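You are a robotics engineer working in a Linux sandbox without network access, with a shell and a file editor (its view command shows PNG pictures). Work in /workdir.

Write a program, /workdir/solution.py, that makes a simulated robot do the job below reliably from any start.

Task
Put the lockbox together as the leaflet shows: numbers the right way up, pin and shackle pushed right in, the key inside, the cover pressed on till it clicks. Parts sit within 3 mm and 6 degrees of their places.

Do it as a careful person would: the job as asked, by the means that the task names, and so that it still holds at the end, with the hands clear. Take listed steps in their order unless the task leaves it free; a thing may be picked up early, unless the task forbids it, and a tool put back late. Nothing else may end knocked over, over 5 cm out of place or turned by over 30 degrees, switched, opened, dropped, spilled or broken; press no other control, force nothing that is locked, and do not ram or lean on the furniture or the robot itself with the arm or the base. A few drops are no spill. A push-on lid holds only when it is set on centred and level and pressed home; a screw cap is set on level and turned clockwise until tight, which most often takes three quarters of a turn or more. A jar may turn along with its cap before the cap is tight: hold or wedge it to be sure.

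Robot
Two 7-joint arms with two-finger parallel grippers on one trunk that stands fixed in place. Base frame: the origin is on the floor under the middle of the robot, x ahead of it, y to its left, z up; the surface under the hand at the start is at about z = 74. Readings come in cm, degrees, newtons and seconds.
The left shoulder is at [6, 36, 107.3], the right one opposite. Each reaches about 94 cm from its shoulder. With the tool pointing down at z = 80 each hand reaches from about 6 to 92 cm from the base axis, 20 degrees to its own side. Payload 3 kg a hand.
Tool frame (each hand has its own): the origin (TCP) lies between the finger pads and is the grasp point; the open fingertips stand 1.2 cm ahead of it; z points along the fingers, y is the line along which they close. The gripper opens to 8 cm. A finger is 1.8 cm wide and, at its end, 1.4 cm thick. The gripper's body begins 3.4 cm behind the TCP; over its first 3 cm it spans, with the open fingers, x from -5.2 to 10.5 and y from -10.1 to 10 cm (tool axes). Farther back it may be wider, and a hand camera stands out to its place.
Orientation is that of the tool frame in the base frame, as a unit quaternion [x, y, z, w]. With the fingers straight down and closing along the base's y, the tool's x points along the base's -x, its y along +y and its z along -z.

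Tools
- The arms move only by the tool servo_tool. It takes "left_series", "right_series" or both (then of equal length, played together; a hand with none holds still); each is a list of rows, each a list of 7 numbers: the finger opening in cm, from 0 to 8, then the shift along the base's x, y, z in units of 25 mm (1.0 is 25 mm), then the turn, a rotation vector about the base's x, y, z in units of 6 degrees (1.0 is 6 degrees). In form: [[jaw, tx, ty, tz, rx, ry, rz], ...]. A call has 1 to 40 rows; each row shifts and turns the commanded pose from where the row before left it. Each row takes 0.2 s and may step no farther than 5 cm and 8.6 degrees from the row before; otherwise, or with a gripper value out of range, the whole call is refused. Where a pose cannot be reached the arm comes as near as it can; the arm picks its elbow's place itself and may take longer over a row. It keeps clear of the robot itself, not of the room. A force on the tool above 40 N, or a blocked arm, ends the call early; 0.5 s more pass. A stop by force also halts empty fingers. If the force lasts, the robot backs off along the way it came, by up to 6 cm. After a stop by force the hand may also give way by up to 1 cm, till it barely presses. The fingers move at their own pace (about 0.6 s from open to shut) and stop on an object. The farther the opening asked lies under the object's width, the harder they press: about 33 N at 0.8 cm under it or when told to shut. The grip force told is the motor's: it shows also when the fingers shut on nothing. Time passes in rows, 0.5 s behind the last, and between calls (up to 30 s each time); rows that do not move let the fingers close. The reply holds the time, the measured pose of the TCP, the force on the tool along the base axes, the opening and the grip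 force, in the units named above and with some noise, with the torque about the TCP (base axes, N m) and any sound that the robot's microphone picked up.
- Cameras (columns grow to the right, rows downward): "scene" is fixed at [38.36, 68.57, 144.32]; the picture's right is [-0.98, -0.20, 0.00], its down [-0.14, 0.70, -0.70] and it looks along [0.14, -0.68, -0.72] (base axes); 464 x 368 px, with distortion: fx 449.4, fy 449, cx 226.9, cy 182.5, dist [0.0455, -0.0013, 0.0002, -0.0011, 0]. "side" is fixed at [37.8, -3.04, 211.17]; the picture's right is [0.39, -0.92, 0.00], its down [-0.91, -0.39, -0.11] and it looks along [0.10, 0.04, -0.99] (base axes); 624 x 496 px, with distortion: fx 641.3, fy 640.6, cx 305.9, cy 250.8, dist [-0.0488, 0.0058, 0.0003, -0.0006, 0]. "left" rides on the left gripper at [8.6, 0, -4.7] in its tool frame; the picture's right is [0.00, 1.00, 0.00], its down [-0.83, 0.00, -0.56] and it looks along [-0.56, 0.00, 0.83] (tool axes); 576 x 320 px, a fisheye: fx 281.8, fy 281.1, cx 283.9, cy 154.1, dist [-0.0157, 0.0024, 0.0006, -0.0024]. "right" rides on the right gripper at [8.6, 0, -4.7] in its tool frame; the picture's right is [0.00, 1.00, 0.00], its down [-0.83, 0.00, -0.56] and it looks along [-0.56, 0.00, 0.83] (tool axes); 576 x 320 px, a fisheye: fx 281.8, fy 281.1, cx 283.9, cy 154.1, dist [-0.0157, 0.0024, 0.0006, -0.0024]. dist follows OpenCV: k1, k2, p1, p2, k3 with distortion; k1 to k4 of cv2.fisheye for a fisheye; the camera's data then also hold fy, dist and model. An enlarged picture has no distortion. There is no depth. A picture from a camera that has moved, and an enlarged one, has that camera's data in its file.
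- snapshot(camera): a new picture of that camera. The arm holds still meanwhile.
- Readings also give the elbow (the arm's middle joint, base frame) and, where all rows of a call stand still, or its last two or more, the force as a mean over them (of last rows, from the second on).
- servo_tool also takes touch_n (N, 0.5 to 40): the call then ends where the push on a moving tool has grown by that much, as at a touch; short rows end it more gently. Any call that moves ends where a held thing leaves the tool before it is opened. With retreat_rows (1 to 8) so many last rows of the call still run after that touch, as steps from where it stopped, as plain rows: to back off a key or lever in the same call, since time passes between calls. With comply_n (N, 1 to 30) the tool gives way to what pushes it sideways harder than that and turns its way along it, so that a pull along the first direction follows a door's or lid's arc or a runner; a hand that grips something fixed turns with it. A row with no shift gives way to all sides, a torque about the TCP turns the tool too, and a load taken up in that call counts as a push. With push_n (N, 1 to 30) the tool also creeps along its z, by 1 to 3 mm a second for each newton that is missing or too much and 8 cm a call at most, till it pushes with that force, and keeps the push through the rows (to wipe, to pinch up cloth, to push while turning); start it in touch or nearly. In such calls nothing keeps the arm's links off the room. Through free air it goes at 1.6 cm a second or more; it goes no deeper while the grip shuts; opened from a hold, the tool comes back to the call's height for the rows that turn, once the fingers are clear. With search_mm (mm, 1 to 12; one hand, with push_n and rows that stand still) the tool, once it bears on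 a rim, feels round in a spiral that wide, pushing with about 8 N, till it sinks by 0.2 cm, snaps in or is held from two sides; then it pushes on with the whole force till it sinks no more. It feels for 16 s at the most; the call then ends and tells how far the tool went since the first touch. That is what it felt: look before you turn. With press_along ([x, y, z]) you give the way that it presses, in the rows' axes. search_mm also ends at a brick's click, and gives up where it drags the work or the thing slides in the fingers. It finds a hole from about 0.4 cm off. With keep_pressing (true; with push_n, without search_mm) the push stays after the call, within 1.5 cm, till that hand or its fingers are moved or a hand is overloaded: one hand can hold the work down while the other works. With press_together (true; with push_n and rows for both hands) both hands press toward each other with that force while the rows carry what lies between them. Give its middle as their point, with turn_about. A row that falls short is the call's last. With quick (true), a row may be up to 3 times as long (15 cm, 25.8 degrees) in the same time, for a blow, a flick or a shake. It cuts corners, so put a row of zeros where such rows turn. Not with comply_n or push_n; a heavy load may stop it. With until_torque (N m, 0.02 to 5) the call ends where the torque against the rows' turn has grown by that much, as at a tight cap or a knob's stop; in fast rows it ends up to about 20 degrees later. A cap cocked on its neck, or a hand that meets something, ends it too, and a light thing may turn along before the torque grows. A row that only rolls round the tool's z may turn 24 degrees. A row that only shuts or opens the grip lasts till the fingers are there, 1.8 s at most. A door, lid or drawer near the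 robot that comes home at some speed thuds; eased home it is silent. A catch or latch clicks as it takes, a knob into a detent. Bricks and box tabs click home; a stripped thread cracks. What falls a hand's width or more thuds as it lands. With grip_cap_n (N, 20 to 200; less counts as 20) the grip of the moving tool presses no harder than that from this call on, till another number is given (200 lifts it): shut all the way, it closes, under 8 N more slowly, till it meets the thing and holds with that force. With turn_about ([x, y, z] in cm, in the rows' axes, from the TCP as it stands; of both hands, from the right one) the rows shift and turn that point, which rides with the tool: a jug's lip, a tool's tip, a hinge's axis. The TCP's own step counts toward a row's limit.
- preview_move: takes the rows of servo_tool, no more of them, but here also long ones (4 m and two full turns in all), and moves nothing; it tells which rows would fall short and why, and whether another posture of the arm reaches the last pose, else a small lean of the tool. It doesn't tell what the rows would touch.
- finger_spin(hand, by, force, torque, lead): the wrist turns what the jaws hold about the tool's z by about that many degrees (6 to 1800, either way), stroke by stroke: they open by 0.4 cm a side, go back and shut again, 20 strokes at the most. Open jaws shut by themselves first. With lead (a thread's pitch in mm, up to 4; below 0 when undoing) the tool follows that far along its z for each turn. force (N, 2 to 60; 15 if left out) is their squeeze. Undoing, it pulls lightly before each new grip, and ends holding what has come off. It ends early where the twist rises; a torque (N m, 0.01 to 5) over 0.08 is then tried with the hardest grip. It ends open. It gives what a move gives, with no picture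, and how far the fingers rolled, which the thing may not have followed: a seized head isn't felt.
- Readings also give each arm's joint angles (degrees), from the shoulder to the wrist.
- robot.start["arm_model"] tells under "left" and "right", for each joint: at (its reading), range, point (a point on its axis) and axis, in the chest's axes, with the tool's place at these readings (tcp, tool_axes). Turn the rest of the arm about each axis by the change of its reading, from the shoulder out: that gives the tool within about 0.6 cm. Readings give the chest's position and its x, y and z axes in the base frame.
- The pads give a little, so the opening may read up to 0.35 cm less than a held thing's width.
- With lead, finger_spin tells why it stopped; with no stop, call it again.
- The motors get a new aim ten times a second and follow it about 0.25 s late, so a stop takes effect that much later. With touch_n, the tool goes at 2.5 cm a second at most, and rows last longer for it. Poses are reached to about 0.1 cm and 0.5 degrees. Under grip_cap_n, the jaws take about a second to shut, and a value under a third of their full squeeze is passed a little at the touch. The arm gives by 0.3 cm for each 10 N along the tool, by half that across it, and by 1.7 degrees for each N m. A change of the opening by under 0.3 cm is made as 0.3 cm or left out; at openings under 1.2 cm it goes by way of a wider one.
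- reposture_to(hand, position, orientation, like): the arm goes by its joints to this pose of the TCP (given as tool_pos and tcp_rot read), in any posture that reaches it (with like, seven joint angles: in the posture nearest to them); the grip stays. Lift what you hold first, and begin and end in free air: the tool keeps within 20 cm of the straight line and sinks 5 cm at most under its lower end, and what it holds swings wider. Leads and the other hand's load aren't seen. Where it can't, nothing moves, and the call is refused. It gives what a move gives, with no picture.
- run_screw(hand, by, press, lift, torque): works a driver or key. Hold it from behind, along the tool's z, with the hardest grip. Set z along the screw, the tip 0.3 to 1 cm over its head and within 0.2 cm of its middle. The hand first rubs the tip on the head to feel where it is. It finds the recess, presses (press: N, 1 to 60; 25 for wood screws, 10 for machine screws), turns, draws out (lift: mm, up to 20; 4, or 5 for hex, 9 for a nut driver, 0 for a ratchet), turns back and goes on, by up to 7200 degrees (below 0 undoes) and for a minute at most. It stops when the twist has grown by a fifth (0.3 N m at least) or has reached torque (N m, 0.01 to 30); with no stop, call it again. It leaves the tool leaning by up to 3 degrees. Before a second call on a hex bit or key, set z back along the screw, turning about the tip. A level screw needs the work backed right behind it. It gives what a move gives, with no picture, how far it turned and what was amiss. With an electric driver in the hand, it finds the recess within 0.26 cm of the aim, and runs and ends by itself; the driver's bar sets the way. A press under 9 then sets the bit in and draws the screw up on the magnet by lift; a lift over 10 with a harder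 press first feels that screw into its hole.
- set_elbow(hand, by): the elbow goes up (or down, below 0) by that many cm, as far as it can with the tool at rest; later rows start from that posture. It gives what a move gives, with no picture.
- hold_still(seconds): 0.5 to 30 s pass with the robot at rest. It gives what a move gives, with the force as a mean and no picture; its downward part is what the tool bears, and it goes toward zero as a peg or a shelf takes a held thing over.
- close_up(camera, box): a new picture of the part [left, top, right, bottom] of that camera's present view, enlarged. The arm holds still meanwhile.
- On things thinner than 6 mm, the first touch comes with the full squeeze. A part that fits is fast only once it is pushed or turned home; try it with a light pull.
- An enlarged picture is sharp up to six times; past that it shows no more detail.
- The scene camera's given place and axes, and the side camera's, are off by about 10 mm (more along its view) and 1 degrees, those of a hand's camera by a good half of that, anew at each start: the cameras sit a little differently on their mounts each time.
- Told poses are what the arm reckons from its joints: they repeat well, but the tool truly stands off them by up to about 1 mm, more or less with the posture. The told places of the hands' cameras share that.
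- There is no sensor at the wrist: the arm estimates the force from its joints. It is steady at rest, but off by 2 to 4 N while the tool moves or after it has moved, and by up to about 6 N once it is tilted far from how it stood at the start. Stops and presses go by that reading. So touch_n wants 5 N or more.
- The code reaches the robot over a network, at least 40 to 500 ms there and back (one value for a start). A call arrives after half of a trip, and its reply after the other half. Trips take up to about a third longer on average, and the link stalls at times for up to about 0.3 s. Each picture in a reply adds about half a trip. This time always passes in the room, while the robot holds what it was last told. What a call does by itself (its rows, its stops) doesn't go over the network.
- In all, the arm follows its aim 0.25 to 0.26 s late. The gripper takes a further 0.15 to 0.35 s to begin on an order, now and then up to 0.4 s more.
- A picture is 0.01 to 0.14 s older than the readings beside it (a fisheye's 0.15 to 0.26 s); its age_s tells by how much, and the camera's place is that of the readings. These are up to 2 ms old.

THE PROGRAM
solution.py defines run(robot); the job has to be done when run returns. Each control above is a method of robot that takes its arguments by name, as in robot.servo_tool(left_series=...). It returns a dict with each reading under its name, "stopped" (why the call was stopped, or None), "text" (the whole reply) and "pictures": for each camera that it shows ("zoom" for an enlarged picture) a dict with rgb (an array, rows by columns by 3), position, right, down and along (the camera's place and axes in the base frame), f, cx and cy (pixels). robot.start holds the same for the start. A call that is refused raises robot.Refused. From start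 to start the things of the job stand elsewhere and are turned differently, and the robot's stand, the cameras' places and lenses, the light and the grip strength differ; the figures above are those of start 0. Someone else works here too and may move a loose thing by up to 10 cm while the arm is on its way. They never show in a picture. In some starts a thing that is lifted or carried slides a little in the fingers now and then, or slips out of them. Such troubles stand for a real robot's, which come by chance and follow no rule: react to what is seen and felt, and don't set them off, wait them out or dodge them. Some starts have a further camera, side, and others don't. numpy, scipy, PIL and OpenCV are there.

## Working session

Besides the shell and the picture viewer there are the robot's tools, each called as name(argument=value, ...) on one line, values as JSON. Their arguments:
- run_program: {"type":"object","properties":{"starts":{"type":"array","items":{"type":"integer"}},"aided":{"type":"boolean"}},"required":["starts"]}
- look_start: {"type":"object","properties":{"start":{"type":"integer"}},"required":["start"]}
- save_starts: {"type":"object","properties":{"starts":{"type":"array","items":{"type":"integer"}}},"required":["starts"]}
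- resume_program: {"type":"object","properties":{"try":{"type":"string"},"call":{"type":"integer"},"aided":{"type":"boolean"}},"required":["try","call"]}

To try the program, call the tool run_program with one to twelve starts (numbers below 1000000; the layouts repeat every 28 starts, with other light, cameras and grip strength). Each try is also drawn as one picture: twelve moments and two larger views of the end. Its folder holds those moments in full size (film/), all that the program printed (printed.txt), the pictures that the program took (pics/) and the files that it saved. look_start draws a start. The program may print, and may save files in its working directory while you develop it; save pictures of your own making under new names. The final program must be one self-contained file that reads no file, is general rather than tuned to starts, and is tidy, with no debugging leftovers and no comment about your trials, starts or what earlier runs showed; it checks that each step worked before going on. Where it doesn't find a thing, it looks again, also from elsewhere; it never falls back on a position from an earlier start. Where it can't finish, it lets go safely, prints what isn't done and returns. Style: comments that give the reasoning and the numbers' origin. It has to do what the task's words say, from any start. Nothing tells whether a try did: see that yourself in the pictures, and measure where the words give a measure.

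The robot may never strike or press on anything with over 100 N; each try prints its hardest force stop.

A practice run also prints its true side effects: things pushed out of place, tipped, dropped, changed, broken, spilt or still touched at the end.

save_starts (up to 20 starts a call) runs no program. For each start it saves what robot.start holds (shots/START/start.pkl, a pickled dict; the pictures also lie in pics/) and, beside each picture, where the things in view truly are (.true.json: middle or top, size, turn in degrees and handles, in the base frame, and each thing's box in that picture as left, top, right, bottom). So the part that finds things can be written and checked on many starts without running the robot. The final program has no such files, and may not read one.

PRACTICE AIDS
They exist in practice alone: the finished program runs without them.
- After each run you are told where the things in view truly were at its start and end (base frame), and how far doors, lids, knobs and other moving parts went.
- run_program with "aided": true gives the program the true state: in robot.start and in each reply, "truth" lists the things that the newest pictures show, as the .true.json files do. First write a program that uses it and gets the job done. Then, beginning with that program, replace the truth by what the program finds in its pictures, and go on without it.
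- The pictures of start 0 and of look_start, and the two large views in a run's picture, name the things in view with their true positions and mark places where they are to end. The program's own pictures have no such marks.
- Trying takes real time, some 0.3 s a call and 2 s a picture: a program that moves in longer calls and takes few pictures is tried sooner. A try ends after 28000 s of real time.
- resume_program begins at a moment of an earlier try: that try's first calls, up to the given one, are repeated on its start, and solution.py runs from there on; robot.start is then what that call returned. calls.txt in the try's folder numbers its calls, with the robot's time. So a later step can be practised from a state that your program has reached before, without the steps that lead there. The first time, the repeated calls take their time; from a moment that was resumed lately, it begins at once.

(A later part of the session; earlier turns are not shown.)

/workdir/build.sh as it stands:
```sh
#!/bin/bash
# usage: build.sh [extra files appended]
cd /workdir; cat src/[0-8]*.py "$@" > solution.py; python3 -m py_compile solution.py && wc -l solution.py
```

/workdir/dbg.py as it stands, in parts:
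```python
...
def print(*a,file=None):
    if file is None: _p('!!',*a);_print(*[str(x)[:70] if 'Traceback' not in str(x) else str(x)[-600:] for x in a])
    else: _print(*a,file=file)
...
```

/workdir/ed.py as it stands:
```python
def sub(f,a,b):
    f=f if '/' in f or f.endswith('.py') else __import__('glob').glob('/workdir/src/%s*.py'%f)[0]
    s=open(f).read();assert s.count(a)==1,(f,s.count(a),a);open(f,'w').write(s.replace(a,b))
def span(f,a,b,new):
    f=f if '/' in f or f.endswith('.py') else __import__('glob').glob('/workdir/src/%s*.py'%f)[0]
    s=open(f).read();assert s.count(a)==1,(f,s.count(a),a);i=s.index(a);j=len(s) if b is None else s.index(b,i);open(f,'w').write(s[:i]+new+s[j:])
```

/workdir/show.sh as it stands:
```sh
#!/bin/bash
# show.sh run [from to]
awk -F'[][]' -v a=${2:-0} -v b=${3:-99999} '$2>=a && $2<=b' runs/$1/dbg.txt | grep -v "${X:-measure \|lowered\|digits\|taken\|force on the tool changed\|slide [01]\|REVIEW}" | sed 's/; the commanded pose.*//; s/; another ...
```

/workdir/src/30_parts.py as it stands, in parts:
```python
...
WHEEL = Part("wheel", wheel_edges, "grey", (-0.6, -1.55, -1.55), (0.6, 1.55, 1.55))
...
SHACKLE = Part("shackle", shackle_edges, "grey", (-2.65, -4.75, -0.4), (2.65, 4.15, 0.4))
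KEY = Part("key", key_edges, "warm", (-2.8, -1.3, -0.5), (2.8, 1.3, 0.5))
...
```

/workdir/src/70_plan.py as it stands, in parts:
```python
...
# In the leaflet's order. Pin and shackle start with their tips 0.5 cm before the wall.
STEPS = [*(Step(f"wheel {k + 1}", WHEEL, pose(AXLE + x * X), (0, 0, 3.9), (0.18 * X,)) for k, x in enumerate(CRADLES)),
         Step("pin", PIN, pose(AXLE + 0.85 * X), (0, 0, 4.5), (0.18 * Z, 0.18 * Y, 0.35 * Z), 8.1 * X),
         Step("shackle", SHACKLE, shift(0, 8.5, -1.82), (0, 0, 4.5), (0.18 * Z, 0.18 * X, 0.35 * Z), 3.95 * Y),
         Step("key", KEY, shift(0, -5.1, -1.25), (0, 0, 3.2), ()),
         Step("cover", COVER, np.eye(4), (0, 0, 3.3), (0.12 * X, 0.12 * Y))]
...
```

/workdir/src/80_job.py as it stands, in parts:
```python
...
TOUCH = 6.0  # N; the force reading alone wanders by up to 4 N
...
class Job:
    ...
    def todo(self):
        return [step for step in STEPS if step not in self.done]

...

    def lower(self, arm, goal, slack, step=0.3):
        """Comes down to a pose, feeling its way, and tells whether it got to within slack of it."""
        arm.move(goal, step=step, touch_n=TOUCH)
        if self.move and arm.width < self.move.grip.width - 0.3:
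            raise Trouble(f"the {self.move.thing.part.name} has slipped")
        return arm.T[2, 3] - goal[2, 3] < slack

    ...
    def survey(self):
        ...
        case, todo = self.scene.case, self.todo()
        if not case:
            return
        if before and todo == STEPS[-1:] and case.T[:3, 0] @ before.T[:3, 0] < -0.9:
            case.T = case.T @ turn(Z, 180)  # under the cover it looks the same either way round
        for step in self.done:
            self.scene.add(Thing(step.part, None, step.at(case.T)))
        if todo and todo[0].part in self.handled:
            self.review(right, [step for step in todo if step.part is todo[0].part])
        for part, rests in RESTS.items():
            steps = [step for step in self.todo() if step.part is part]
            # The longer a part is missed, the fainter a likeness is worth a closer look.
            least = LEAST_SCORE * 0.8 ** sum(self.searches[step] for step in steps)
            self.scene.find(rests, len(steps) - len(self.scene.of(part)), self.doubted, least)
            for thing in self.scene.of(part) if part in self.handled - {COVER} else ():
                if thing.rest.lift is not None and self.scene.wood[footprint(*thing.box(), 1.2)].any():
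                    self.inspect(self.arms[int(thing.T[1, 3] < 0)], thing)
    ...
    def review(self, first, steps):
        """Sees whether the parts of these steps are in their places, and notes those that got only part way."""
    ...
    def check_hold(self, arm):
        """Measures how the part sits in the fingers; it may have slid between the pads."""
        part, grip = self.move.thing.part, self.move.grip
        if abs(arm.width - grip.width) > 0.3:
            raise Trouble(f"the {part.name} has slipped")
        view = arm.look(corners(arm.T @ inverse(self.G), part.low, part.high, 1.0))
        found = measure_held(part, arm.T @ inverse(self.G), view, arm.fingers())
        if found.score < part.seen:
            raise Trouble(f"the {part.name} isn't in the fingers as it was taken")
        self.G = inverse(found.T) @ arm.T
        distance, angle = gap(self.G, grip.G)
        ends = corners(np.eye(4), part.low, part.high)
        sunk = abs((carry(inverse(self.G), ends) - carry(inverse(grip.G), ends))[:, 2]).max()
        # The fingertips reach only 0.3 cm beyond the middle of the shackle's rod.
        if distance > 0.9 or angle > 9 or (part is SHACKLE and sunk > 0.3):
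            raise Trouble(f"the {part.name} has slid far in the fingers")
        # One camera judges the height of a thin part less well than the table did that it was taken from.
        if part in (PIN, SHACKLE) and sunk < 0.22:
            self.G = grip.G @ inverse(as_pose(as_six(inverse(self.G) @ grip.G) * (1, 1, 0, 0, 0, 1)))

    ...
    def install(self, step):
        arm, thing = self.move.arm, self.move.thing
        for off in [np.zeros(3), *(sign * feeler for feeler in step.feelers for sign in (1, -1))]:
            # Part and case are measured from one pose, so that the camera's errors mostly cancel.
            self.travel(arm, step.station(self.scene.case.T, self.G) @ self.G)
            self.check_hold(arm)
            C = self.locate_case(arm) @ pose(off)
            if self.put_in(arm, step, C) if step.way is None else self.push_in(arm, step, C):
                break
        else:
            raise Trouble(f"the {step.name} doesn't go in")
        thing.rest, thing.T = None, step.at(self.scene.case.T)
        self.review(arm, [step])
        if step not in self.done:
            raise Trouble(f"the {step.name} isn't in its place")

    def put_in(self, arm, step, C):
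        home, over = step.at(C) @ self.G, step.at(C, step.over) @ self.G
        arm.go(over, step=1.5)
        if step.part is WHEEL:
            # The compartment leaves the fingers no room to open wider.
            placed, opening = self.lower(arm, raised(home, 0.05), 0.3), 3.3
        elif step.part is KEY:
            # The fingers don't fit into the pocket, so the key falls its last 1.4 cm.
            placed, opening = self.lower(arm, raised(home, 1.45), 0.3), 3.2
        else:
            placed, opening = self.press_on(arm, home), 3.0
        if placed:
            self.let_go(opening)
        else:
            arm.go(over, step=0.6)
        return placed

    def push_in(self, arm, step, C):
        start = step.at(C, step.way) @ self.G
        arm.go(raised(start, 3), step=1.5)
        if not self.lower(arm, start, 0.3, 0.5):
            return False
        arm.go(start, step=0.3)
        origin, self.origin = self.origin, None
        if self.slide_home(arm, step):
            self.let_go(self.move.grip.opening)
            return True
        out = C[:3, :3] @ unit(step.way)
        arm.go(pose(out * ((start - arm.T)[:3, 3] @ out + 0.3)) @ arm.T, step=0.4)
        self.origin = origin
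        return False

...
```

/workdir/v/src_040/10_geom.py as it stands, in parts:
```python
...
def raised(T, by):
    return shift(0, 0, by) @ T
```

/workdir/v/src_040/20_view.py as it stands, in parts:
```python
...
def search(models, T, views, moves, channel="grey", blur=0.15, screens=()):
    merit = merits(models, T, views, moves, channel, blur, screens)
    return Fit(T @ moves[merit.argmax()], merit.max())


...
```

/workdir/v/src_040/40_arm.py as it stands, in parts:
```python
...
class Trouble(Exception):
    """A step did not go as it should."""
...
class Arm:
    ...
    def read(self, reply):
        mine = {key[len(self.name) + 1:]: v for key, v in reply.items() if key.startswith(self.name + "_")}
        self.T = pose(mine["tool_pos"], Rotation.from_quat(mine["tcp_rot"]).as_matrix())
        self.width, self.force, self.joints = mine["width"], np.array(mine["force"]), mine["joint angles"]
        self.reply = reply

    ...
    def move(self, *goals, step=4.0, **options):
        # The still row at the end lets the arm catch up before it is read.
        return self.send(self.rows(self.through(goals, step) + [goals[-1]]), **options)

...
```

```bash
cd /workdir && X="zzz" W=150 ./show.sh 042_start14 127 190;  X="zzz" W=150 ./show.sh 042_start14 276 311; python3 - <<'E'
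import cv2,numpy as np,glob
d='runs/042_start14/'
fs=[glob.glob(d+'n%03d_*'%n)[0] for n in (127,157,158,170,171,183,296,297)]
ims=[cv2.resize(cv2.imread(f),(480,400)) for f in fs]
cv2.imwrite('v/a.png',np.vstack([np.hstack(ims[:4]),np.hstack(ims[4:])]))
E
```

```text
[127] 203s   digits 0.63
[127] 203s   digits 0.52
[127] 203s   review wheel 1 True 
[127] 203s REVIEW done: 1
[127] 203s PLAN wheel 2 : wheel at [ 78.2 -27. ] 1, right arm, cost 0.4 (grip 0 lean 0) 
[135] 217s   measure wheel 1.00 [ 0.21 -0.16  0.02 -1.89]
[135] 217s   digits -0.52
[135] 217s PLAN wheel 2 : wheel at [ 78.4 -27.1] 179, right arm, cost 0.4 (grip 0 lean 0) 
[140] 225s   measure wheel 1.00 [-0.08  0.04  0.01 -0.07]
[144] 229s   measure wheel 0.91 [ 0.   -0.02  0.02 -0.59]
[148] 235s   lowered [-0.01  0.04 -0.04] [-0.3  1.4 -0.4] rows left None
[152] 240s   taken, width 2.96
[157] 249s   held wheel 0.85 [ 0.07  0.01 -0.04 -0.    0.01 -0.43]
[158] 249s   measure case 0.93 [-0.1   0.03  0.03 -0.17]
[162] 253s    stop stopped in row 12 (right hand): the force on the tool changed by as much as was asked; the []
[162] 256s   lowered [ 0.09 -0.04  0.76] [ 0.1 -0.7 -1.7] rows left None
[170] 264s   held wheel 0.85 [ 0.01  0.   -0.01  0.   -0.21 -0.12]
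[171] 264s   measure case 0.93 [-0.   -0.02  0.    0.13]
[174] 267s    stop stopped in row 14 (right hand): the force on the tool changed by as much as was asked; the []
[174] 270s   lowered [0.17 0.03 0.49] [-0.9  0.  -0.4] rows left None
[182] 278s   held wheel 0.85 [-0.    0.    0.    0.   -0.02  0.03]
[183] 278s   measure case 0.94 [-0.01  0.06  0.03 -0.14]
[187] 283s    stop stopped in row 12 (right hand): the force on the tool changed by as much as was asked; the []
[187] 286s   lowered [-0.1   0.01  0.95] [-1.7  0.5 -1.8] rows left None
[189] 288s !! the wheel 2 doesn't go in; looking again
[276] 419s   measure wheel 1.00 [ 0.17  0.13  0.02 -3.24]
[276] 419s   digits -0.54
[276] 419s PLAN wheel 2 : wheel at [ 78.3 -27.3] 179, right arm, cost 0.4 (grip 0 lean 0) 
[281] 427s   measure wheel 1.00 [-0.06  0.03  0.01 -0.01]
[285] 430s   measure wheel 0.92 [-0.02 -0.    0.02 -0.64]
[289] 436s   lowered [ 0.09  0.05 -0.06] [-0.9  1.1 -1.3] rows left None
[291] 439s   taken, width 2.96
[296] 448s   held wheel 0.85 [-0.02  0.01 -0.03 -0.   -0.24 -0.05]
[297] 448s   measure case 0.93 [-0.24  0.07  0.03 -0.18]
[301] 456s   lowered [ 0.05 -0.01 -0.08] [0.4 0.1 0.1] rows left None
[310] 466s   measure case 0.79 [ 0.01 -0.01 -0.03  0.06]
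[311] 466s   digits 0.87
[311] 466s   digits 0.85
[311] 466s   digits -0.21
[311] 466s   review wheel 2 True 
[311] 466s REVIEW done: 2
[311] 466s PLAN wheel 3 : wheel at [85.1  8.1] 79, left arm, cost 3.8 (grip 3 lean 24) -> [52.  6.] 124
```

View /workdir/v/a.png

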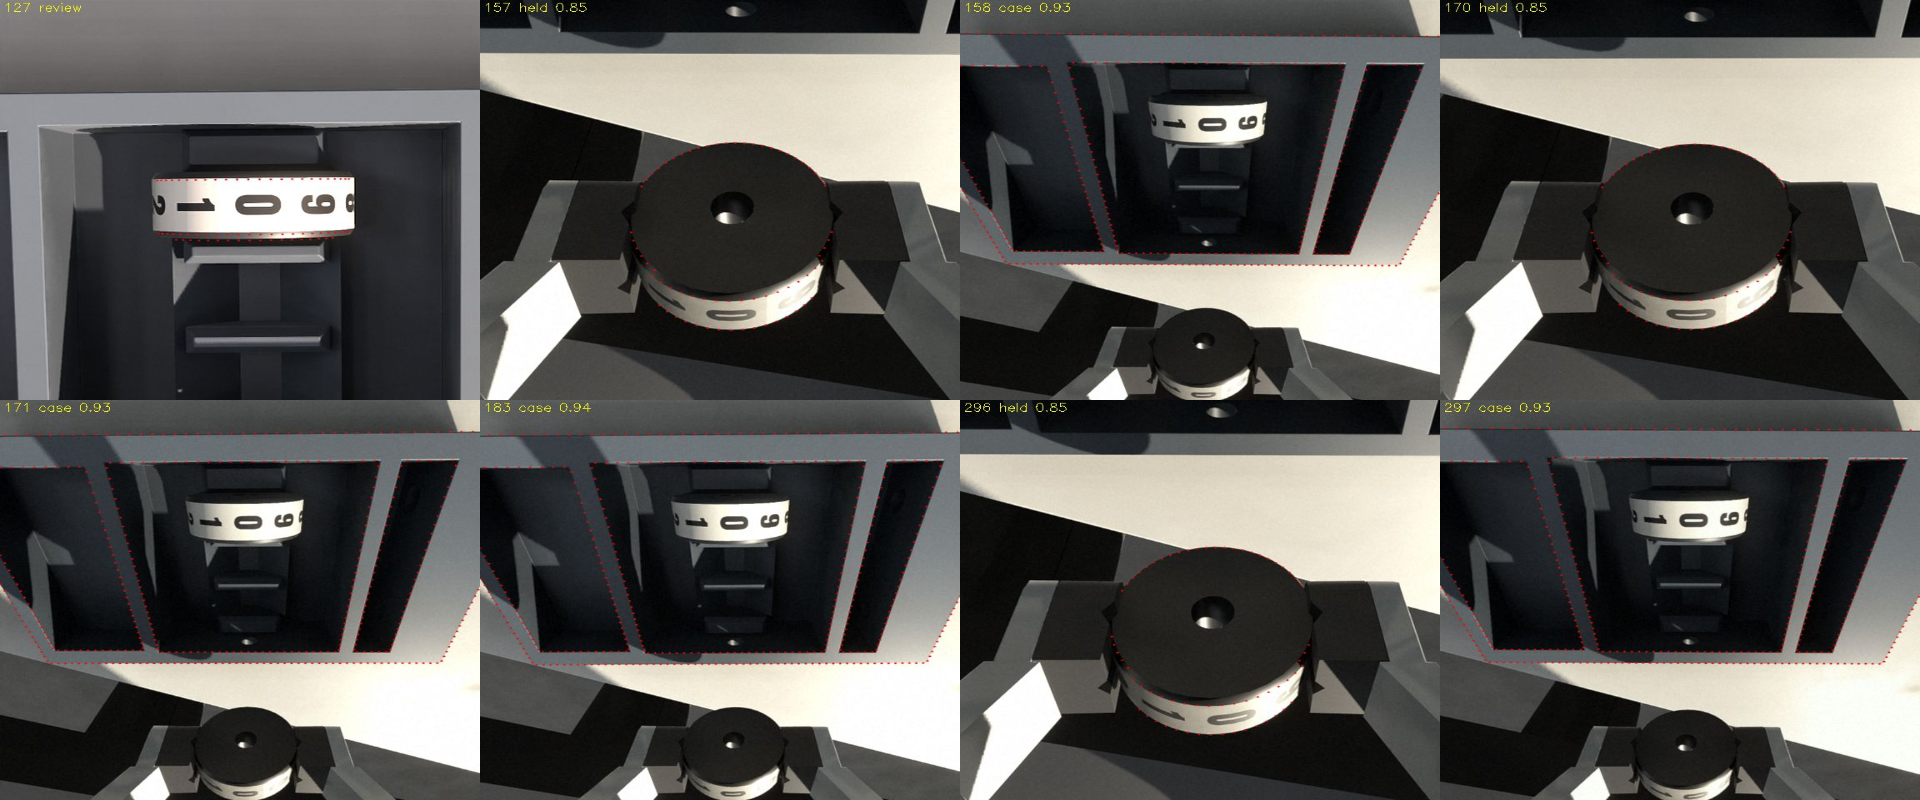

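```bash
cd /workdir && python3 - <<'E'
import glob,re
for f in sorted(glob.glob('runs/0[234]*/dbg.txt')):
    L=open(f).read().split('\n')
    for i,l in enumerate(L):
        if 'held wheel' in l:
            nxt=[m for m in L[i+1:i+5] if 'lowered' in m or '!!' in m][:1]
            plan=[m for m in L[:i] if 'PLAN' in m][-1]
            if nxt:
                v=re.findall(r'-?\d+\.\d*',nxt[0].split('lowered')[-1])
                if '!!' in nxt[0] or abs(float(v[2]))>0.15: print(f[5:-8],re.search('wheel \d',plan).group(),l.split('held')[1][:50],nxt[0][:70])
E
grep -h "held wheel" runs/0[234]*/dbg.txt | wc -l
```

```text
033_start0 wheel 2  wheel 0.81 [ 0.02 -0.01 -0.02  0.   -0.54  0.03] [215] 313s   lowered [-0.    0.07  2.67] [-0.8 -0.1  0.9]
033_start0 wheel 2  wheel 0.81 [-0.   -0.    0.    0.    0.03  0.02] [226] 324s   lowered [-0.06  0.05  2.62] [0.1 0.2 1.4]
033_start0 wheel 2  wheel 0.83 [-0.    0.   -0.07 -0.    0.12  0.02] [239] 337s   lowered [0.1  0.12 2.69] [-0.4 -0.1  0.2]
033_start0 wheel 2  wheel 0.57 [ 0.19  0.01  0.03 -0.    5.48  0.21] [321] 456s   lowered [-0.02  0.06  2.58] [-1.1  1.2  1.7]
033_start0 wheel 2  wheel 0.68 [ 0.    0.   -0.01  0.    0.08  0.46] [331] 467s   lowered [-0.02  0.07  2.6 ] [-0.1 -0.6  1.1]
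033_start0 wheel 2  wheel 0.64 [-0.02 -0.    0.02  0.    0.37  0.31] [343] 479s   lowered [0.09 0.03 2.54] [-0.7 -0.1  1.1]
034_start5 wheel 1  wheel 0.78 [ 0.18  0.   -0.28 -0.03  7.11 -0.55] [175] 221s   lowered [0.03 0.02 1.21] [1.1 0.6 0.4] rows left None
034_start5 wheel 1  wheel 0.78 [ 0.    0.   -0.01 -0.   -0.2  -0.23] [186] 234s   lowered [0.12 0.08 0.3 ] [ 1.  -0.5  1.2] rows left None
034_start5 wheel 1  wheel 0.82 [ 0.28  0.    0.04 -0.    1.35 -0.19] [199] 248s   lowered [0.02 0.06 1.5 ] [ 0.6 -0.2  1.1] rows left None
038_start4 wheel 2  wheel 0.67 [ 0.14 -0.01 -0.06  0.    4.89 -0.05] [126] 164s   lowered [ 0.02 -0.02  1.2 ] [-1.  -0.2  0. ] rows left No
042_start14 wheel 2  wheel 0.85 [ 0.07  0.01 -0.04 -0.    0.01 -0.43] [162] 256s   lowered [ 0.09 -0.04  0.76] [ 0.1 -0.7 -1.7] rows left No
042_start14 wheel 2  wheel 0.85 [ 0.01  0.   -0.01  0.   -0.21 -0.12] [174] 270s   lowered [0.17 0.03 0.49] [-0.9  0.  -0.4] rows left None
042_start14 wheel 2  wheel 0.85 [-0.    0.    0.    0.   -0.02  0.03] [187] 286s   lowered [-0.1   0.01  0.95] [-1.7  0.5 -1.8] rows left No
042_start21 wheel 3  wheel 0.87 [0.61 0.   0.05 0.   0.17 0.05] [161] 279s   lowered [-0.01  0.02  0.73] [0.4 0.4 1. ] rows left None
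042_start21 wheel 3  wheel 0.88 [ 0.   -0.   -0.    0.   -0.17  0.06] [174] 303s   lowered [-0.06  0.07  1.02] [ 0.9 -0.5  0.6] rows left No
79<stdin>:10: SyntaxWarning: invalid escape sequence '\d'
```

```bash
cd /workdir && python3 - <<'E'
from ed import *
sub('80','''    def lower(self, arm, goal, slack, step=0.3):
        """Comes down to a pose, feeling its way, and tells whether it got to within slack of it."""
        arm.move(goal, step=step, touch_n=TOUCH)''','''    def lower(self, arm, goal, slack, step=0.3, force=TOUCH):
        """Comes down to a pose, feeling its way, and tells whether it got to within slack of it."""
        arm.move(goal, step=step, touch_n=force)''')
sub('80','''            # The compartment leaves the fingers no room to open wider.
            placed, opening = self.lower(arm, raised(home, 0.05), 0.3), 3.3
''','''            placed, opening = self.seat(arm, raised(home, 0.05)), 3.3  # the compartment leaves no room to open wider
''')
sub('80','''    def push_in(self, arm, step, C):''','''    def seat(self, arm, home):
        """On a wheel's last centimetre its cradle centres it, which may take more than a touch."""
        self.lower(arm, home, 0.3)
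        height = arm.T[2, 3] - home[2, 3]
        return height < 0.3 or (height < 1.1 and self.lower(arm, home, 0.3, 0.15, 2 * TOUCH))

    def push_in(self, arm, step, C):''')
sub('80','''        # The fingertips reach only 0.3 cm beyond the middle of the shackle's rod.
        if distance > 0.9 or angle > 9 or (part is SHACKLE and sunk > 0.3):
''','''        # The fingertips reach only 0.3 cm beyond the middle of the shackle's rod,
        # and pass only 0.3 cm from the wheel in the next cradle.
        if (distance > 0.9 or angle > 9 or (part is SHACKLE and sunk > 0.3)
                or (part is WHEEL and (abs(self.G[0, 3]) > 0.24 or angle > 4))):
''')
sub('80','''        self.review(arm, [step])
        if step not in self.done:
            raise Trouble(f"the {step.name} isn't in its place")
''','''        # A wheel may have disturbed its neighbours, and after the key comes the cover, which hides everything.
        steps = [step, *(earlier for earlier in self.done if step.part in (earlier.part, KEY))]
        self.review(arm, steps)
        for each in steps:
            if each not in self.done:
                raise Trouble(f"the {each.name} isn't in its place")
''')
sub('80','''self.review(right, [step for step in todo if step.part is todo[0].part])''','''self.review(right, [step for step in STEPS if step.part is todo[0].part])''')
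sub('70','(0, 0, 3.9), (0.18 * X,))','(0, 0, 3.9), (0.12 * X,))')
E
X="measure \|digits\|taken\|slide [01]\|REVIEW\|lowered" W=170 ./show.sh 042_start14 415 520 | head -40;  X="digits\|taken\|slide [01]\|REVIEW\|lowered" W=170 ./show.sh 042_start12 0 330 | grep -B3 -A1 '!!'
```

```text
[415] 623s   review pin True [-0.05 -0.    0.07 -0.    1.27 -0.  ]
[415] 623s PLAN shackle : shackle at [ 84.8 -13.2] -97, right arm, cost 3.2 (grip 2 lean 23) -> [58. -8.] 22
[444] 670s PLAN shackle : shackle at [58. -8.] 22, right arm, cost 0.2 (grip 0 lean 0) 
[449] 683s   unwound right [-9.3, -48.9, -10.8, 164.6, -9.0, 64.1, -12.4]
[454] 689s !! the shackle isn't where it was seen; looking again
[501] 744s   review shackle False 
[507] 749s   review shackle False 
[512] 755s   review shackle False 
[512] 755s SURVEY case(44.0 0.0 -155) cover(81.1 26.1 -124) key(67.3 19.8 -34) shackle(58.2 -7.0 22)
[512] 755s PLAN shackle : shackle at [58.2 -7. ] 22, right arm, cost 0.2 (grip 0 lean 0) 
[65] 88s   unwound right [-9.2, -49.0, -10.9, 164.7, -9.4, 64.0, -12.4]
[70] 93s   measure case 0.98 [ 0.    0.07  0.01 -0.01]
[74] 97s   measure case 0.05 [-0.12  0.26  0.04  2.27]
[74] 97s !! the case isn't where it was seen; looking again
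[111] 136s SURVEY case(61.4 17.5 3) cover(64.1 33.2 49) key(50.8 32.9 175) pin(56.5 -15.2 -111) shackle(79.5 -8.0 -60) wheel(83.4 17.6 2) wheel(52.3 13.8 -4) wheel(82.3 2
--
[204] 288s   measure wheel 1.00 [0.06 0.28 0.   0.28]
[208] 292s   measure wheel 0.97 [-0.   -0.02  0.01  0.33]
[217] 302s    stop stopped in row 11 (left hand): the held thing left the tool
[217] 306s !! the left hand has lost what it held; looking again
[249] 347s   unwound left [-9.5, -49.0, -10.7, 164.7, -9.1, 64.1, -12.7]
```

```bash
cd /workdir && ./build.sh dbg.py
```

```text
2175 solution.py
```

run_program(starts=[43,44,46,47,48,50])

```text
start 43: the program ran to its end; ended at 773 s after 455 calls; force stops 0; side effects: none; picture: runs/043_start43/film.png
truly, at the start (base frame, cm): lockbox case middle [44.2, -6.4, 75.9], turned -151.0 degrees; number wheel middle [79.3, -3.7, 75.5], turned -167.0 degrees; number wheel middle [66.6, 7.4, 75.5], turned -121.0 degrees; number wheel middle [65.7, -7.7, 75.5], turned 153.0 degrees; axle pin middle [45.8, -25.4, 74.5], turned -137.0 degrees; steel shackle middle [77.1, -20.9, 76.2], turned -96.0 degrees; door key middle [52.7, 11.8, 74.5], turned -135.0 degrees; lockbox cover middle [59.3, 23.7, 76.4], turned 65.0 degrees; wheel holder middle [61.0, -20.0, 74.8], turned -90.0 degrees; shackle block middle [75.7, -20.7, 74.9], turned -96.0 degrees; cover rest block middle [55.3, 26.2, 75.2], turned -111.0 degrees
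truly, at the end (base frame, cm): lockbox case middle [44.2, -6.2, 75.9], turned -151.0 degrees; number wheel middle [42.7, -7.2, 76.8], turned -151.0 degrees; number wheel middle [44.3, -6.3, 76.8], turned -151.0 degrees; number wheel middle [45.9, -5.5, 76.8], turned -151.0 degrees; axle pin middle [43.5, -6.8, 76.9], turned -151.0 degrees; steel shackle middle [48.3, -13.5, 76.0], turned -151.0 degrees; door key middle [41.7, -1.8, 76.5], turned -150.0 degrees; lockbox cover middle [44.2, -6.2, 77.9], turned -150.0 degrees; cover rest block middle [55.3, 26.1, 75.2], turned -111.0 degrees
the fingers didn't close on the key as they should; looking again
the lockbox is together

start 44: the program ran to its end; ended at 562 s after 400 calls; force stops 0; side effects: none; picture: runs/043_start44/film.png
truly, at the start (base frame, cm): lockbox case middle [71.7, 7.7, 75.9], turned 170.0 degrees; number wheel middle [55.6, 5.4, 75.5], turned 96.0 degrees; number wheel middle [61.7, 2.3, 75.5], turned 159.0 degrees; number wheel middle [53.6, -13.6, 75.5], turned -17.0 degrees; axle pin middle [57.8, -29.9, 74.5], turned 33.0 degrees; steel shackle middle [80.9, -19.5, 76.2], turned -105.0 degrees; door key middle [61.9, 8.8, 74.5], turned 147.0 degrees; lockbox cover middle [70.2, 31.7, 76.3], turned 155.0 degrees; wheel holder middle [66.0, -15.0, 74.8], turned -90.0 degrees; cover rest block middle [69.7, 26.3, 75.2], turned -107.0 degrees; shackle block middle [79.6, -19.1, 74.9], turned -105.0 degrees
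truly, at the end (base frame, cm): lockbox case middle [43.7, 0.1, 75.9], turned -55.0 degrees; number wheel middle [43.9, 0.2, 76.9], turned -55.0 degrees; number wheel middle [44.9, -1.2, 76.8], turned -55.0 degrees; number wheel middle [42.8, 1.8, 76.8], turned -55.0 degrees; axle pin middle [44.4, -0.4, 76.9], turned -55.0 degrees; steel shackle middle [50.6, 5.0, 76.0], turned -55.0 degrees; door key middle [39.5, -2.8, 76.5], turned -55.0 degrees; lockbox cover middle [43.7, 0.1, 77.9], turned -55.0 degrees
the lockbox is together

start 46: the program ran to its end; ended at 2006 s after 1324 calls; force stops 0; side effects: none; picture: runs/043_start46/film.png
truly, at the start (base frame, cm): lockbox case middle [72.9, 0.3, 75.9], turned 79.0 degrees; number wheel middle [51.4, 4.9, 75.5], turned 132.0 degrees; number wheel middle [74.4, -21.5, 75.5], turned -106.0 degrees; number wheel middle [53.3, -1.4, 75.5], turned 142.0 degrees; axle pin middle [66.1, -33.2, 74.5], turned 98.0 degrees; steel shackle middle [78.5, -13.3, 76.2], turned -91.0 degrees; door key middle [58.1, 6.9, 74.5], turned -11.0 degrees; lockbox cover middle [75.9, 20.0, 76.0], turned -47.0 degrees; cover rest block middle [73.9, 28.9, 75.2], turned -117.0 degrees; wheel holder middle [66.0, -15.0, 74.8], turned -90.0 degrees; shackle block middle [77.2, -13.2, 74.9], turned -91.0 degrees
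truly, at the end (base frame, cm): lockbox case middle [44.0, -2.5, 75.9], turned 19.0 degrees; number wheel middle [42.2, -3.0, 76.8], turned 19.0 degrees; number wheel middle [45.6, -1.8, 76.8], turned 19.0 degrees; number wheel middle [43.9, -2.4, 76.8], turned 19.0 degrees; axle pin middle [44.8, -2.0, 76.9], turned 19.0 degrees; steel shackle middle [41.3, 5.4, 76.0], turned 19.0 degrees; door key middle [45.7, -7.3, 76.5], turned 19.0 degrees; lockbox cover middle [44.0, -2.5, 77.9], turned 19.0 degrees
the right hand has lost what it held; looking again
the shackle isn't where it was seen; looking again
the shackle isn't where it was seen; looking again
the shackle isn't where it was seen; looking again
the shackle isn't where it was seen; looking again
the fingers were stopped on their way to the shackle; looking again
the shackle isn't where it was seen; looking again
the shackle isn't where it was seen; looking again
the fingers were stopped on their way to the shackle; looking again
the lockbox is together

start 47: the program ran to its end; ended at 811 s after 506 calls; force stops 0; side effects: none; picture: runs/043_start47/film.png
truly, at the start (base frame, cm): lockbox case middle [55.5, -1.7, 75.9], turned 96.0 degrees; number wheel middle [73.1, -0.3, 75.5], turned -71.0 degrees; number wheel middle [80.3, -3.5, 75.5], turned -86.0 degrees; number wheel middle [51.8, -11.7, 75.5], turned -168.0 degrees; axle pin middle [45.7, -18.9, 74.5], turned -64.0 degrees; steel shackle middle [74.2, -19.4, 76.2], turned -61.0 degrees; door key middle [45.3, 14.6, 74.5], turned -125.0 degrees; lockbox cover middle [63.0, 22.9, 76.5], turned -127.0 degrees; wheel holder middle [61.0, -20.0, 74.8], turned -90.0 degrees; cover rest block middle [67.3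, 19.2, 75.2], turned -105.0 degrees; shackle block middle [73.1, -20.1, 74.9], turned -61.0 degrees
truly, at the end (base frame, cm): lockbox case middle [55.7, -1.7, 75.9], turned 97.0 degrees; number wheel middle [55.5, -1.8, 76.8], turned 97.0 degrees; number wheel middle [55.3, 0.0, 76.8], turned 97.0 degrees; number wheel middle [55.7, -3.6, 76.8], turned 97.0 degrees; axle pin middle [55.3, -0.9, 76.9], turned 97.0 degrees; steel shackle middle [47.3, -2.6, 76.0], turned 97.0 degrees; door key middle [60.9, -1.2, 76.5], turned 97.0 degrees; lockbox cover middle [55.7, -1.7, 77.9], turned 97.0 degrees
the shackle has slid far in the fingers; looking again
the lockbox is together

start 48: the program ran to its end; ended at 504 s after 382 calls; force stops 0; side effects: none; picture: runs/043_start48/film.png
truly, at the start (base frame, cm): lockbox case middle [72.8, 4.9, 75.9], turned -166.0 degrees; number wheel middle [48.3, -1.4, 75.5], turned 132.0 degrees; number wheel middle [56.2, 9.6, 75.5], turned -30.0 degrees; number wheel middle [52.5, -25.2, 75.5], turned 61.0 degrees; axle pin middle [67.5, -24.3, 74.5], turned -157.0 degrees; steel shackle middle [74.7, -10.5, 76.2], turned -90.0 degrees; door key middle [58.3, 19.9, 74.5], turned -37.0 degrees; lockbox cover middle [62.4, 33.1, 76.2], turned 45.0 degrees; cover rest block middle [56.0, 36.0, 75.2], turned -56.0 degrees; wheel holder middle [61.0, -10.0, 74.8], turned -90.0 degrees; shackle block middle [73.4, -10.5, 74.9], turned -90.0 degrees; leaflet middle [93.9, 7.1, 87.3], turned -82.0 degrees
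truly, at the end (base frame, cm): lockbox case middle [41.6, 3.9, 75.9], turned -46.0 degrees; number wheel middle [40.5, 5.3, 76.8], turned -46.0 degrees; number wheel middle [43.0, 2.7, 76.8], turned -46.0 degrees; number wheel middle [41.7, 4.0, 76.9], turned -46.0 degrees; axle pin middle [42.3, 3.4, 76.9], turned -46.0 degrees; steel shackle middle [47.7, 9.7, 76.0], turned -46.0 degrees; door key middle [37.9, 0.4, 76.5], turned -47.0 degrees; lockbox cover middle [41.6, 3.9, 77.9], turned -46.0 degrees; cover rest block middle [56.0, 36.0, 75.2], turned -56.0 degrees
the lockbox is together

start 50: the program ran to its end; ended at 974 s after 644 calls; force stops 1, the hardest at 40 N; side effects: none; picture: runs/043_start50/film.png
truly, at the start (base frame, cm): lockbox case middle [74.8, 15.0, 75.9], turned 15.0 degrees; number wheel middle [59.3, -27.4, 75.5], turned -116.0 degrees; number wheel middle [48.6, -3.0, 75.5], turned 136.0 degrees; number wheel middle [49.9, -15.5, 75.5], turned -145.0 degrees; axle pin middle [78.6, -21.5, 74.5], turned 40.0 degrees; steel shackle middle [75.9, -3.9, 76.2], turned -121.0 degrees; door key middle [62.0, 9.8, 74.5], turned -47.0 degrees; lockbox cover middle [62.0, 37.3, 76.5], turned -9.0 degrees; cover rest block middle [58.7, 30.8, 75.2], turned -73.0 degrees; wheel holder middle [61.0, -10.0, 74.8], turned -90.0 degrees; shackle block middle [74.8, -3.2, 74.9], turned -121.0 degrees
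truly, at the end (base frame, cm): lockbox case middle [41.6, 1.8, 75.9], turned -46.0 degrees; number wheel middle [41.8, 1.9, 76.9], turned -46.0 degrees; number wheel middle [40.5, 3.3, 76.8], turned -46.0 degrees; number wheel middle [43.0, 0.7, 76.8], turned -46.0 degrees; axle pin middle [42.4, 1.4, 76.9], turned -46.0 degrees; steel shackle middle [47.7, 7.7, 76.0], turned -46.0 degrees; door key middle [37.9, -1.7, 76.5], turned -46.0 degrees; lockbox cover middle [41.6, 1.8, 77.9], turned -46.0 degrees; cover rest block middle [58.7, 30.8, 75.2], turned -73.0 degrees
the wheel 1 doesn't go in; looking again
the left hand has lost what it held; looking again
the lockbox is together
```

```bash
cd /workdir; X="measure case\|digits\|taken\|slide [01]\|REVIEW\|unwound\|review shackle False" W=170 ./show.sh 043_start46 380 1200 | head -120
```

```text
[440] 664s SURVEY case(43.8 -2.1 19) cover(75.9 20.0 -46) key(58.1 6.8 -11) shackle(44.1 5.6 8)
[440] 664s PLAN shackle : shackle at [44.1  5.6] 8, right arm, cost 0.1 (grip 0 lean 0) 
[445] 678s   measure shackle 0.16 [ 0.31 -0.91 -0.   -9.17]
[445] 678s !! the shackle isn't where it was seen; looking again
[504] 753s SURVEY case(43.9 -2.1 19) cover(76.0 20.0 -46) key(58.2 6.8 -11) shackle(45.9 5.8 -167)
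[504] 753s PLAN shackle : shackle at [45.9  5.8] -167, left arm, cost 3.0 (grip 2 lean 0) -> [50. 14.] 102
[511] 774s   measure shackle 0.33 [1.42 0.61 0.   4.5 ]
[515] 778s   measure shackle 0.33 [-0.06  0.23 -0.   -2.23]
[515] 778s !! the shackle isn't where it was seen; looking again
[581] 868s SURVEY case(43.8 -2.2 19) cover(75.9 20.0 -46) key(58.1 6.9 -10) shackle(48.6 6.7 -163)
[581] 868s PLAN shackle : shackle at [48.6  6.7] -163, left arm, cost 2.9 (grip 2 lean 0) -> [50. 14.] 106
[589] 890s   measure shackle 0.18 [ 0.24  1.11 -0.   -7.04]
[589] 890s !! the shackle isn't where it was seen; looking again
[655] 976s SURVEY case(43.8 -2.1 19) cover(75.9 20.1 -46) key(58.1 6.9 -10) shackle(46.1 5.5 -165)
[655] 976s PLAN shackle : shackle at [46.1  5.5] -165, left arm, cost 3.0 (grip 2 lean 0) -> [50. 14.] 104
[663] 998s   measure shackle 0.23 [ 0.77  0.19 -0.    3.18]
[663] 998s !! the shackle isn't where it was seen; looking again
[737] 1102s SURVEY case(43.8 -2.2 19) cover(75.9 20.0 -47) key(58.1 6.9 -11) shackle(42.0 4.1 108)
[737] 1102s PLAN shackle : shackle at [42.   4.1] 108, left arm, cost -1.3 (grip 0 lean 0) -> [40.03 11.11] 108
[746] 1125s    stop stopped in row 4 (left hand): the force on the tool changed by as much as was asked; the c []
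[746] 1127s   lowered [0.   0.03 4.26] [-1.   1.2  1.3] rows left None
[746] 1127s !! the fingers were stopped on their way to the shackle; looking again
[841] 1274s   FALLEN shackle 0.10 3 [65.98 -5.65 74.63] [28. -0.] off [3.51 0.39 0.16]
[841] 1274s !! the shackle isn't where it was seen; looking again
[905] 1364s SURVEY case(43.8 -2.2 19) cover(75.9 20.1 -46) key(58.1 6.9 -10) shackle(44.0 6.4 7)
[905] 1364s PLAN shackle : shackle at [44.   6.4] 7, right arm, cost 0.1 (grip 0 lean 0) 
[908] 1375s   measure shackle 0.27 [ 0.15  0.41 -0.    9.02]
[908] 1375s !! the shackle isn't where it was seen; looking again
[970] 1453s SURVEY case(43.8 -2.1 19) cover(75.8 20.0 -47) key(58.1 6.9 -11) shackle(42.0 4.1 108)
[970] 1453s PLAN shackle : shackle at [42.   4.1] 108, right arm, cost -1.3 (grip 0 lean 0) -> [40.04 11.13] 108
[975] 1467s    stop stopped in row 5 (right hand): the force on the tool changed by as much as was asked; the  []
[975] 1469s   lowered [-0.03  0.07  4.03] [-0.4  1.8  1.8] rows left None
[975] 1469s !! the fingers were stopped on their way to the shackle; looking again
[1046] 1564s SURVEY case(43.8 -2.1 19) cover(76.0 20.0 -47) key(58.2 6.9 -10) shackle(45.2 6.7 22)
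[1046] 1564s PLAN shackle : shackle at [45.2  6.7] 22, left arm, cost -1.6 (grip 0 lean 0) -> [48.21 13.66] 22
[1053] 1591s   lowered [0.01 0.04 0.08] [-0.8  0.9  0.9] rows left None
[1125] 1696s SURVEY case(43.8 -2.2 19) cover(75.8 20.0 -46) key(58.1 6.8 -11) shackle(44.1 5.6 7)
[1125] 1696s PLAN shackle : shackle at [44.1  5.6] 7, left arm, cost -1.5 (grip 0 lean 0) -> [40.11 13.65] 7
[1134] 1720s    stop stopped in row 15 (left hand): the force on the tool changed by as much as was asked; the  []
[1134] 1723s   lowered [-0.04 -0.08  1.15] [-0.6  0.6 -0.3] rows left None
```

```bash
cd /workdir && X="digits\|taken\|slide [01]\|REVIEW\|unwound" W=230 ./show.sh 043_start50 0 215 | head -60; X="digits\|slide [01]\|REVIEW\|unwound" W=170 ./show.sh 043_start43 | grep -B6 -A8 '!! the fing'
```

```text
[13] 12s cal left 1.00 [-0.1  -0.21 -1.07 -0.36 -0.38 -0.21]
[23] 20s cal right 1.00 [-0.37  0.11 -0.38 -0.04  0.42  0.55]
[61] 71s    stop stopped in row 12 (right hand): the force on the tool changed by as much as was asked; the []
[64] 78s table 74.000 [ 1.   0.1 -0.3]
[64] 78s SURVEY case(74.2 17.5 -164) cover(62.1 37.3 -8) key(62.1 9.7 -46) pin(78.7 -21.4 39) shackle(76.2 -4.1 -121) wheel(49.8 -15.5 34) wheel(59.3 -27.4 64) wheel(48.6 -3.1 134)
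[64] 78s PLAN wheel 1 : case at [74.2 17.5] -164, left arm, cost 0.6 (grip 0 lean 0) -> [42.  2.] -44
[72] 103s   measure case 0.53 [0.1  0.34 0.05 0.05]
[76] 107s   measure case 0.55 [-0.02  0.03  0.05 -0.02]
[80] 113s   lowered [-0.03 -0.01  0.04] [-0.6 -0.2  2. ] rows left None
[89] 131s   lowered [ 0.04 -0.05  0.15] [-0.3  0.8 -6.3] rows left None
[92] 135s PLAN wheel 1 : wheel at [48.6 -3.1] 134, right arm, cost 0.0 (grip 0 lean 0) 
[100] 149s   measure wheel 1.00 [ 0.14 -0.11 -0.01  1.88]
[100] 149s PLAN wheel 1 : wheel at [48.6 -2.9] 136, right arm, cost 0.0 (grip 0 lean 0) 
[103] 157s   measure wheel 1.00 [-0.03 -0.01 -0.   -0.02]
[105] 158s   measure wheel 0.88 [-0.02 -0.    0.01  0.1 ]
[109] 164s   lowered [ 0.03  0.04 -0.01] [ 1.1 -0.2  0.8] rows left None
[118] 178s   held wheel 0.87 [ 0.02 -0.   -0.01  0.    0.18 -0.15]
[119] 178s   measure case 0.63 [-0.03 -0.07 -0.   -0.23]
[121] 180s    stop stopped in row 11 (right hand): the force on the tool changed by as much as was asked; the []
[121] 183s   lowered [0.05 0.03 1.47] [2.1 0.3 0.6] rows left None
[128] 196s   held wheel 0.87 [ 0.   -0.   -0.    0.    0.   -0.02]
[129] 196s   measure case 0.60 [ 0.03 -0.   -0.01 -0.03]
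[132] 200s    stop stopped in row 10 (right hand): the force on the tool changed by as much as was asked; the []
[132] 202s   lowered [ 0.03 -0.02  1.48] [1.4 0.  0.7] rows left None
[138] 214s   held wheel 0.88 [ 0.    0.   -0.   -0.   -0.01  0.01]
[139] 214s   measure case 0.62 [-0.    0.01 -0.    0.01]
[142] 218s    stop stopped in row 10 (right hand): the force on the tool changed by as much as was asked; the []
[142] 220s   lowered [ 0.01 -0.    1.44] [1.9 0.5 1.3] rows left None
[144] 223s !! the wheel 1 doesn't go in; looking again
[150] 235s    stop stopped in row 18 (right hand): the force on the tool changed by as much as was asked; the []
[150] 240s   lowered [0.03 0.11 0.05] [0.7 0.3 0.6] rows left None
[197] 301s   measure case 1.00 [ 0.08  0.06  0.02 -0.04]
[198] 301s   review wheel 1 False 
[199] 301s   review wheel 2 False 
[200] 301s   review wheel 3 False 
[209] 317s   measure case 1.00 [0.1  0.02 0.01 0.03]
[210] 317s   review wheel 1 False 
[211] 317s   review wheel 2 False 
[212] 317s   review wheel 3 False 
[317] 545s   measure case 0.99 [-0.03  0.05 -0.01  0.04]
[318] 545s   review shackle True [-0.    0.05 -0.04 -1.73  0.   -0.  ]
[318] 545s PLAN key : key at [52.5 11.8] -135, left arm, cost 0.0 (grip 0 lean 0) 
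[327] 565s   measure key 0.77 [-0.09  0.15 -0.    1.17]
[331] 570s   measure key 0.79 [ 0.   -0.01 -0.    0.03]
[335] 576s   lowered [-0.05  0.07 -0.02] [-1.1  1.8  1.7] rows left None
[337] 580s !! the fingers didn't close on the key as they should; looking again
[373] 630s SURVEY case(44.1 -6.2 -150) cover(59.2 23.7 65) key(48.6 18.2 -136)
[373] 630s PLAN key : key at [48.6 18.2] -136, left arm, cost 0.1 (grip 0 lean 0) 
[380] 649s   measure key 0.77 [-0.05  0.15 -0.    1.24]
[384] 654s   measure key 0.64 [-0.01  0.04  0.   -0.99]
[388] 660s   lowered [-0.07  0.05 -0.08] [0.4 1.7 3.1] rows left None
[390] 664s   taken, width 2.52
[394] 671s   held key 0.87 [ 0.08 -0.   -0.06  0.09 -0.98  0.11]
[395] 671s   measure case 1.00 [-0.11  0.06  0.03 -0.1 ]
```

```bash
cd /workdir && X="measure case\|digits\|taken\|slide [01]\|REVIEW\|unwound" W=170 ./show.sh 043_start46 300 440 | head -30;  X="measure case\|digits\|taken\|slide [01]\|REVIEW\|unwound" W=170 ./show.sh 043_start46 1134 1290 | head -30; python3 - <<'E'
import cv2,numpy as np,glob
d='runs/043_start46/'
al=sorted(glob.glob(d+'n*jpg'),key=lambda f:int(f.split('/n')[-1].split('_')[0]))
print([f.split('/')[-1] for f in al if 330<int(f.split('/n')[-1].split('_')[0])<520])
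E
```

```text
[300] 470s   measure shackle 0.64 [ 0.01  0.03  0.03 -0.  ]
[304] 477s   lowered [0.03 0.02 0.05] [-1.5  0.   2.8] rows left None
[308] 481s    stop stopped in row 31 (right hand): the held thing left the tool
[308] 488s !! the right hand has lost what it held; looking again
[363] 561s   review shackle False 
[369] 566s   review shackle False 
[375] 574s   review shackle False 
[375] 574s SURVEY case(43.8 -2.2 19) cover(75.9 20.0 -47) key(58.1 6.8 -10)
[428] 651s   review shackle False 
[434] 657s   review shackle False 
[440] 664s   review shackle False 
[440] 664s SURVEY case(43.8 -2.1 19) cover(75.9 20.0 -46) key(58.1 6.8 -11) shackle(44.1 5.6 8)
[440] 664s PLAN shackle : shackle at [44.1  5.6] 8, right arm, cost 0.1 (grip 0 lean 0) 
[1134] 1720s    stop stopped in row 15 (left hand): the force on the tool changed by as much as was asked; the  []
[1134] 1723s   lowered [-0.04 -0.08  1.15] [-0.6  0.6 -0.3] rows left None
[1189] 1804s   review shackle False 
[1195] 1810s   review shackle False 
[1204] 1823s   review shackle False 
[1204] 1823s SURVEY case(43.8 -2.1 19) cover(75.9 20.0 -47) key(58.1 6.9 -11) shackle(40.3 13.9 30)
[1204] 1823s PLAN shackle : shackle at [40.3 13.9] 30, right arm, cost 0.2 (grip 0 lean 0) 
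[1209] 1837s   measure shackle 0.72 [ 0.09 -0.09 -0.01  0.11]
[1213] 1841s   measure shackle 0.68 [ 0.03 -0.01  0.   -0.03]
[1217] 1848s   lowered [-0.08  0.02  0.01] [-1.8  2.3  1.6] rows left None
[1223] 1856s   held shackle 0.81 [-0.02  0.    0.02  0.39 -0.06 -0.34]
[1228] 1864s   lowered [-0.03 -0.01 -0.  ] [-2.3  2.7 -0.6] rows left None
[1237] 1876s   slide_home True [0.05 0.09 0.03 0.1  0.07 0.04] [-3.1  4.1 -2.2]
[1247] 1890s   review shackle True [ 0.    0.05 -0.04 -1.73  0.   -0.  ]
[1247] 1890s PLAN key : key at [58.1  6.9] -11, left arm, cost 0.2 (grip 0 lean 0) 
[1254] 1902s   measure key 0.75 [-0.09  0.03  0.    0.33]
[1258] 1907s   measure key 0.90 [-0.02 -0.01 -0.   -0.1 ]
[1262] 1914s   lowered [0.02 0.01 0.  ] [-1.6  0.1  0.4] rows left None
[1269] 1922s   held key 0.89 [ 0.02  0.01  0.02 -0.03  0.43  0.14]
[1274] 1930s   lowered [-0.05  0.01 -0.  ] [-0.2  0.5 -0.9] rows left None
[1280] 1937s   measure key 0.85 [ 0.05 -0.01 -0.   -0.22]
[1280] 1937s   review key True 
[1281] 1937s   review wheel 1 True 
[1282] 1937s   review wheel 2 True 
[1283] 1937s   review wheel 3 True 
[1284] 1937s   review pin True [-0.05 -0.    0.07 -0.    1.27  0.  ]
[1285] 1937s   review shackle True [ 0.   -0.05  0.    0.23 -0.   -0.  ]
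[1285] 1937s PLAN cover : cover at [75.9 20. ] -47, left arm, cost 0.4 (grip 0 lean 10) 
[1289] 1946s   measure cover 1.00 [-0.02  0.01 -0.    0.39 -0.31  0.17]
['n362_case.jpg', 'n363_review.jpg', 'n368_case.jpg', 'n369_review.jpg', 'n374_case.jpg', 'n375_review.jpg', 'n427_case.jpg', 'n428_review.jpg', 'n433_case.jpg', 'n434_review.jpg', 'n439_case.jpg', 'n440_review.jpg', 'n445_shackle.jpg', 'n494_case.jpg', 'n495_review.jpg', 'n498_case.jpg', 'n499_review.jpg', 'n503_case.jpg', 'n504_review.jpg', 'n511_shackle.jpg', 'n515_shackle.jpg']
```

```bash
cd /workdir && python3 - <<'E'
import cv2,numpy as np,glob
d='runs/043_start46/'
fs=[glob.glob(d+'n%03d_*'%n)[0] for n in (362,363,369,375,445,511,515)]+['runs/043_start50/n072_case.jpg']
ims=[cv2.resize(cv2.imread(f),(480,400)) for f in fs]
cv2.imwrite('v/a.png',np.vstack([np.hstack(ims[:4]),np.hstack(ims[4:])]))
E
cat rs.py t2.py
```

```text
from t2 import *
import types;SHOW='case cover key pin shackle wheel'
def rescene(run,call,start=None):
    """The scene of a logged survey, found anew."""
    L,view=logs(run);S=[e for e in L if e['kind']=='survey'];e=[e for e in S if e['call']==call][0]
    views=[view(*v) for v in e['views']];n=sorted(v[0] for v in e['views'])
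    pk=json.load(open(sorted(glob.glob(f'runs/{run}/pics/*_zoom.json'),key=lambda f:int(f.split('/')[-1].split('_')[0]))[n[3]]))
    mount=e['views'][0][1][1];T=hand_pose((38,5,0),0,-20);T=raised(T,e['table']+38-(T@mount)[2,3])
    ahead=view(n[3]+1,(T,mount));lf=find_leaflet(ahead,e['table'])
    sc=Scene(views,lf.T if lf.score>.4 else None,find_near_edge(views[3],e['table']),e['table'])
    sc.find([CASE_STANDING],1,[]);done=[STEPS[k] for k in e['done']];todo=[s for s in STEPS if s not in done]
    for s in done: sc.add(Thing(s.part,None,s.at(sc.case.T)))
    for part,rests in RESTS.items(): sc.find(rests,sum(s.part is part for s in todo)-len(sc.of(part)),[])
    st=pickle.load(open('shots/%d/start.pkl'%(int(run.split('start')[1])%28),'rb'))
    rb=types.SimpleNamespace(start=st);arms=[Arm(rb,'left'),Arm(rb,'right')]
    print(*['%s(%.1f %.1f %d)'%(t.part.name,*t.T[:2,3],yaw_of(t.T)) for t in sc.things if t.rest and t.part.name in SHOW])
    return sc,arms,todo,views
def desc(m):
    return 'none' if not m else '%s at %s %d, %s arm, cost %.1f (grip %d lean %d) %s'%(m.thing.part.name,m.thing.T[:2,3].round(1),yaw_of(m.thing.T),m.arm.name,m.cost,m.grip.cost,np.linalg.norm(lean_and_yaw(m.thing.T@m.grip.G)[0]),'' if m.place is None else '-> %s %d'%(m.place[:2,3],yaw_of(m.place)))
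from dev import *
def logs(run):
    L=pickle.load(open(f'runs/{run}/log.pkl','rb'));P=sorted(glob.glob(f'runs/{run}/pics/*_zoom.json'),key=lambda f:int(f.split('/')[-1].split('_')[0]))
    def view(no,corr):
        f=P[no-1];p=json.load(open(f));p['rgb']=cv2.imread(f[:-4]+'png')[:,:,::-1].copy();return View(p,*corr) if isinstance(corr,tuple) else oldview(p,corr)
    return L,view
```

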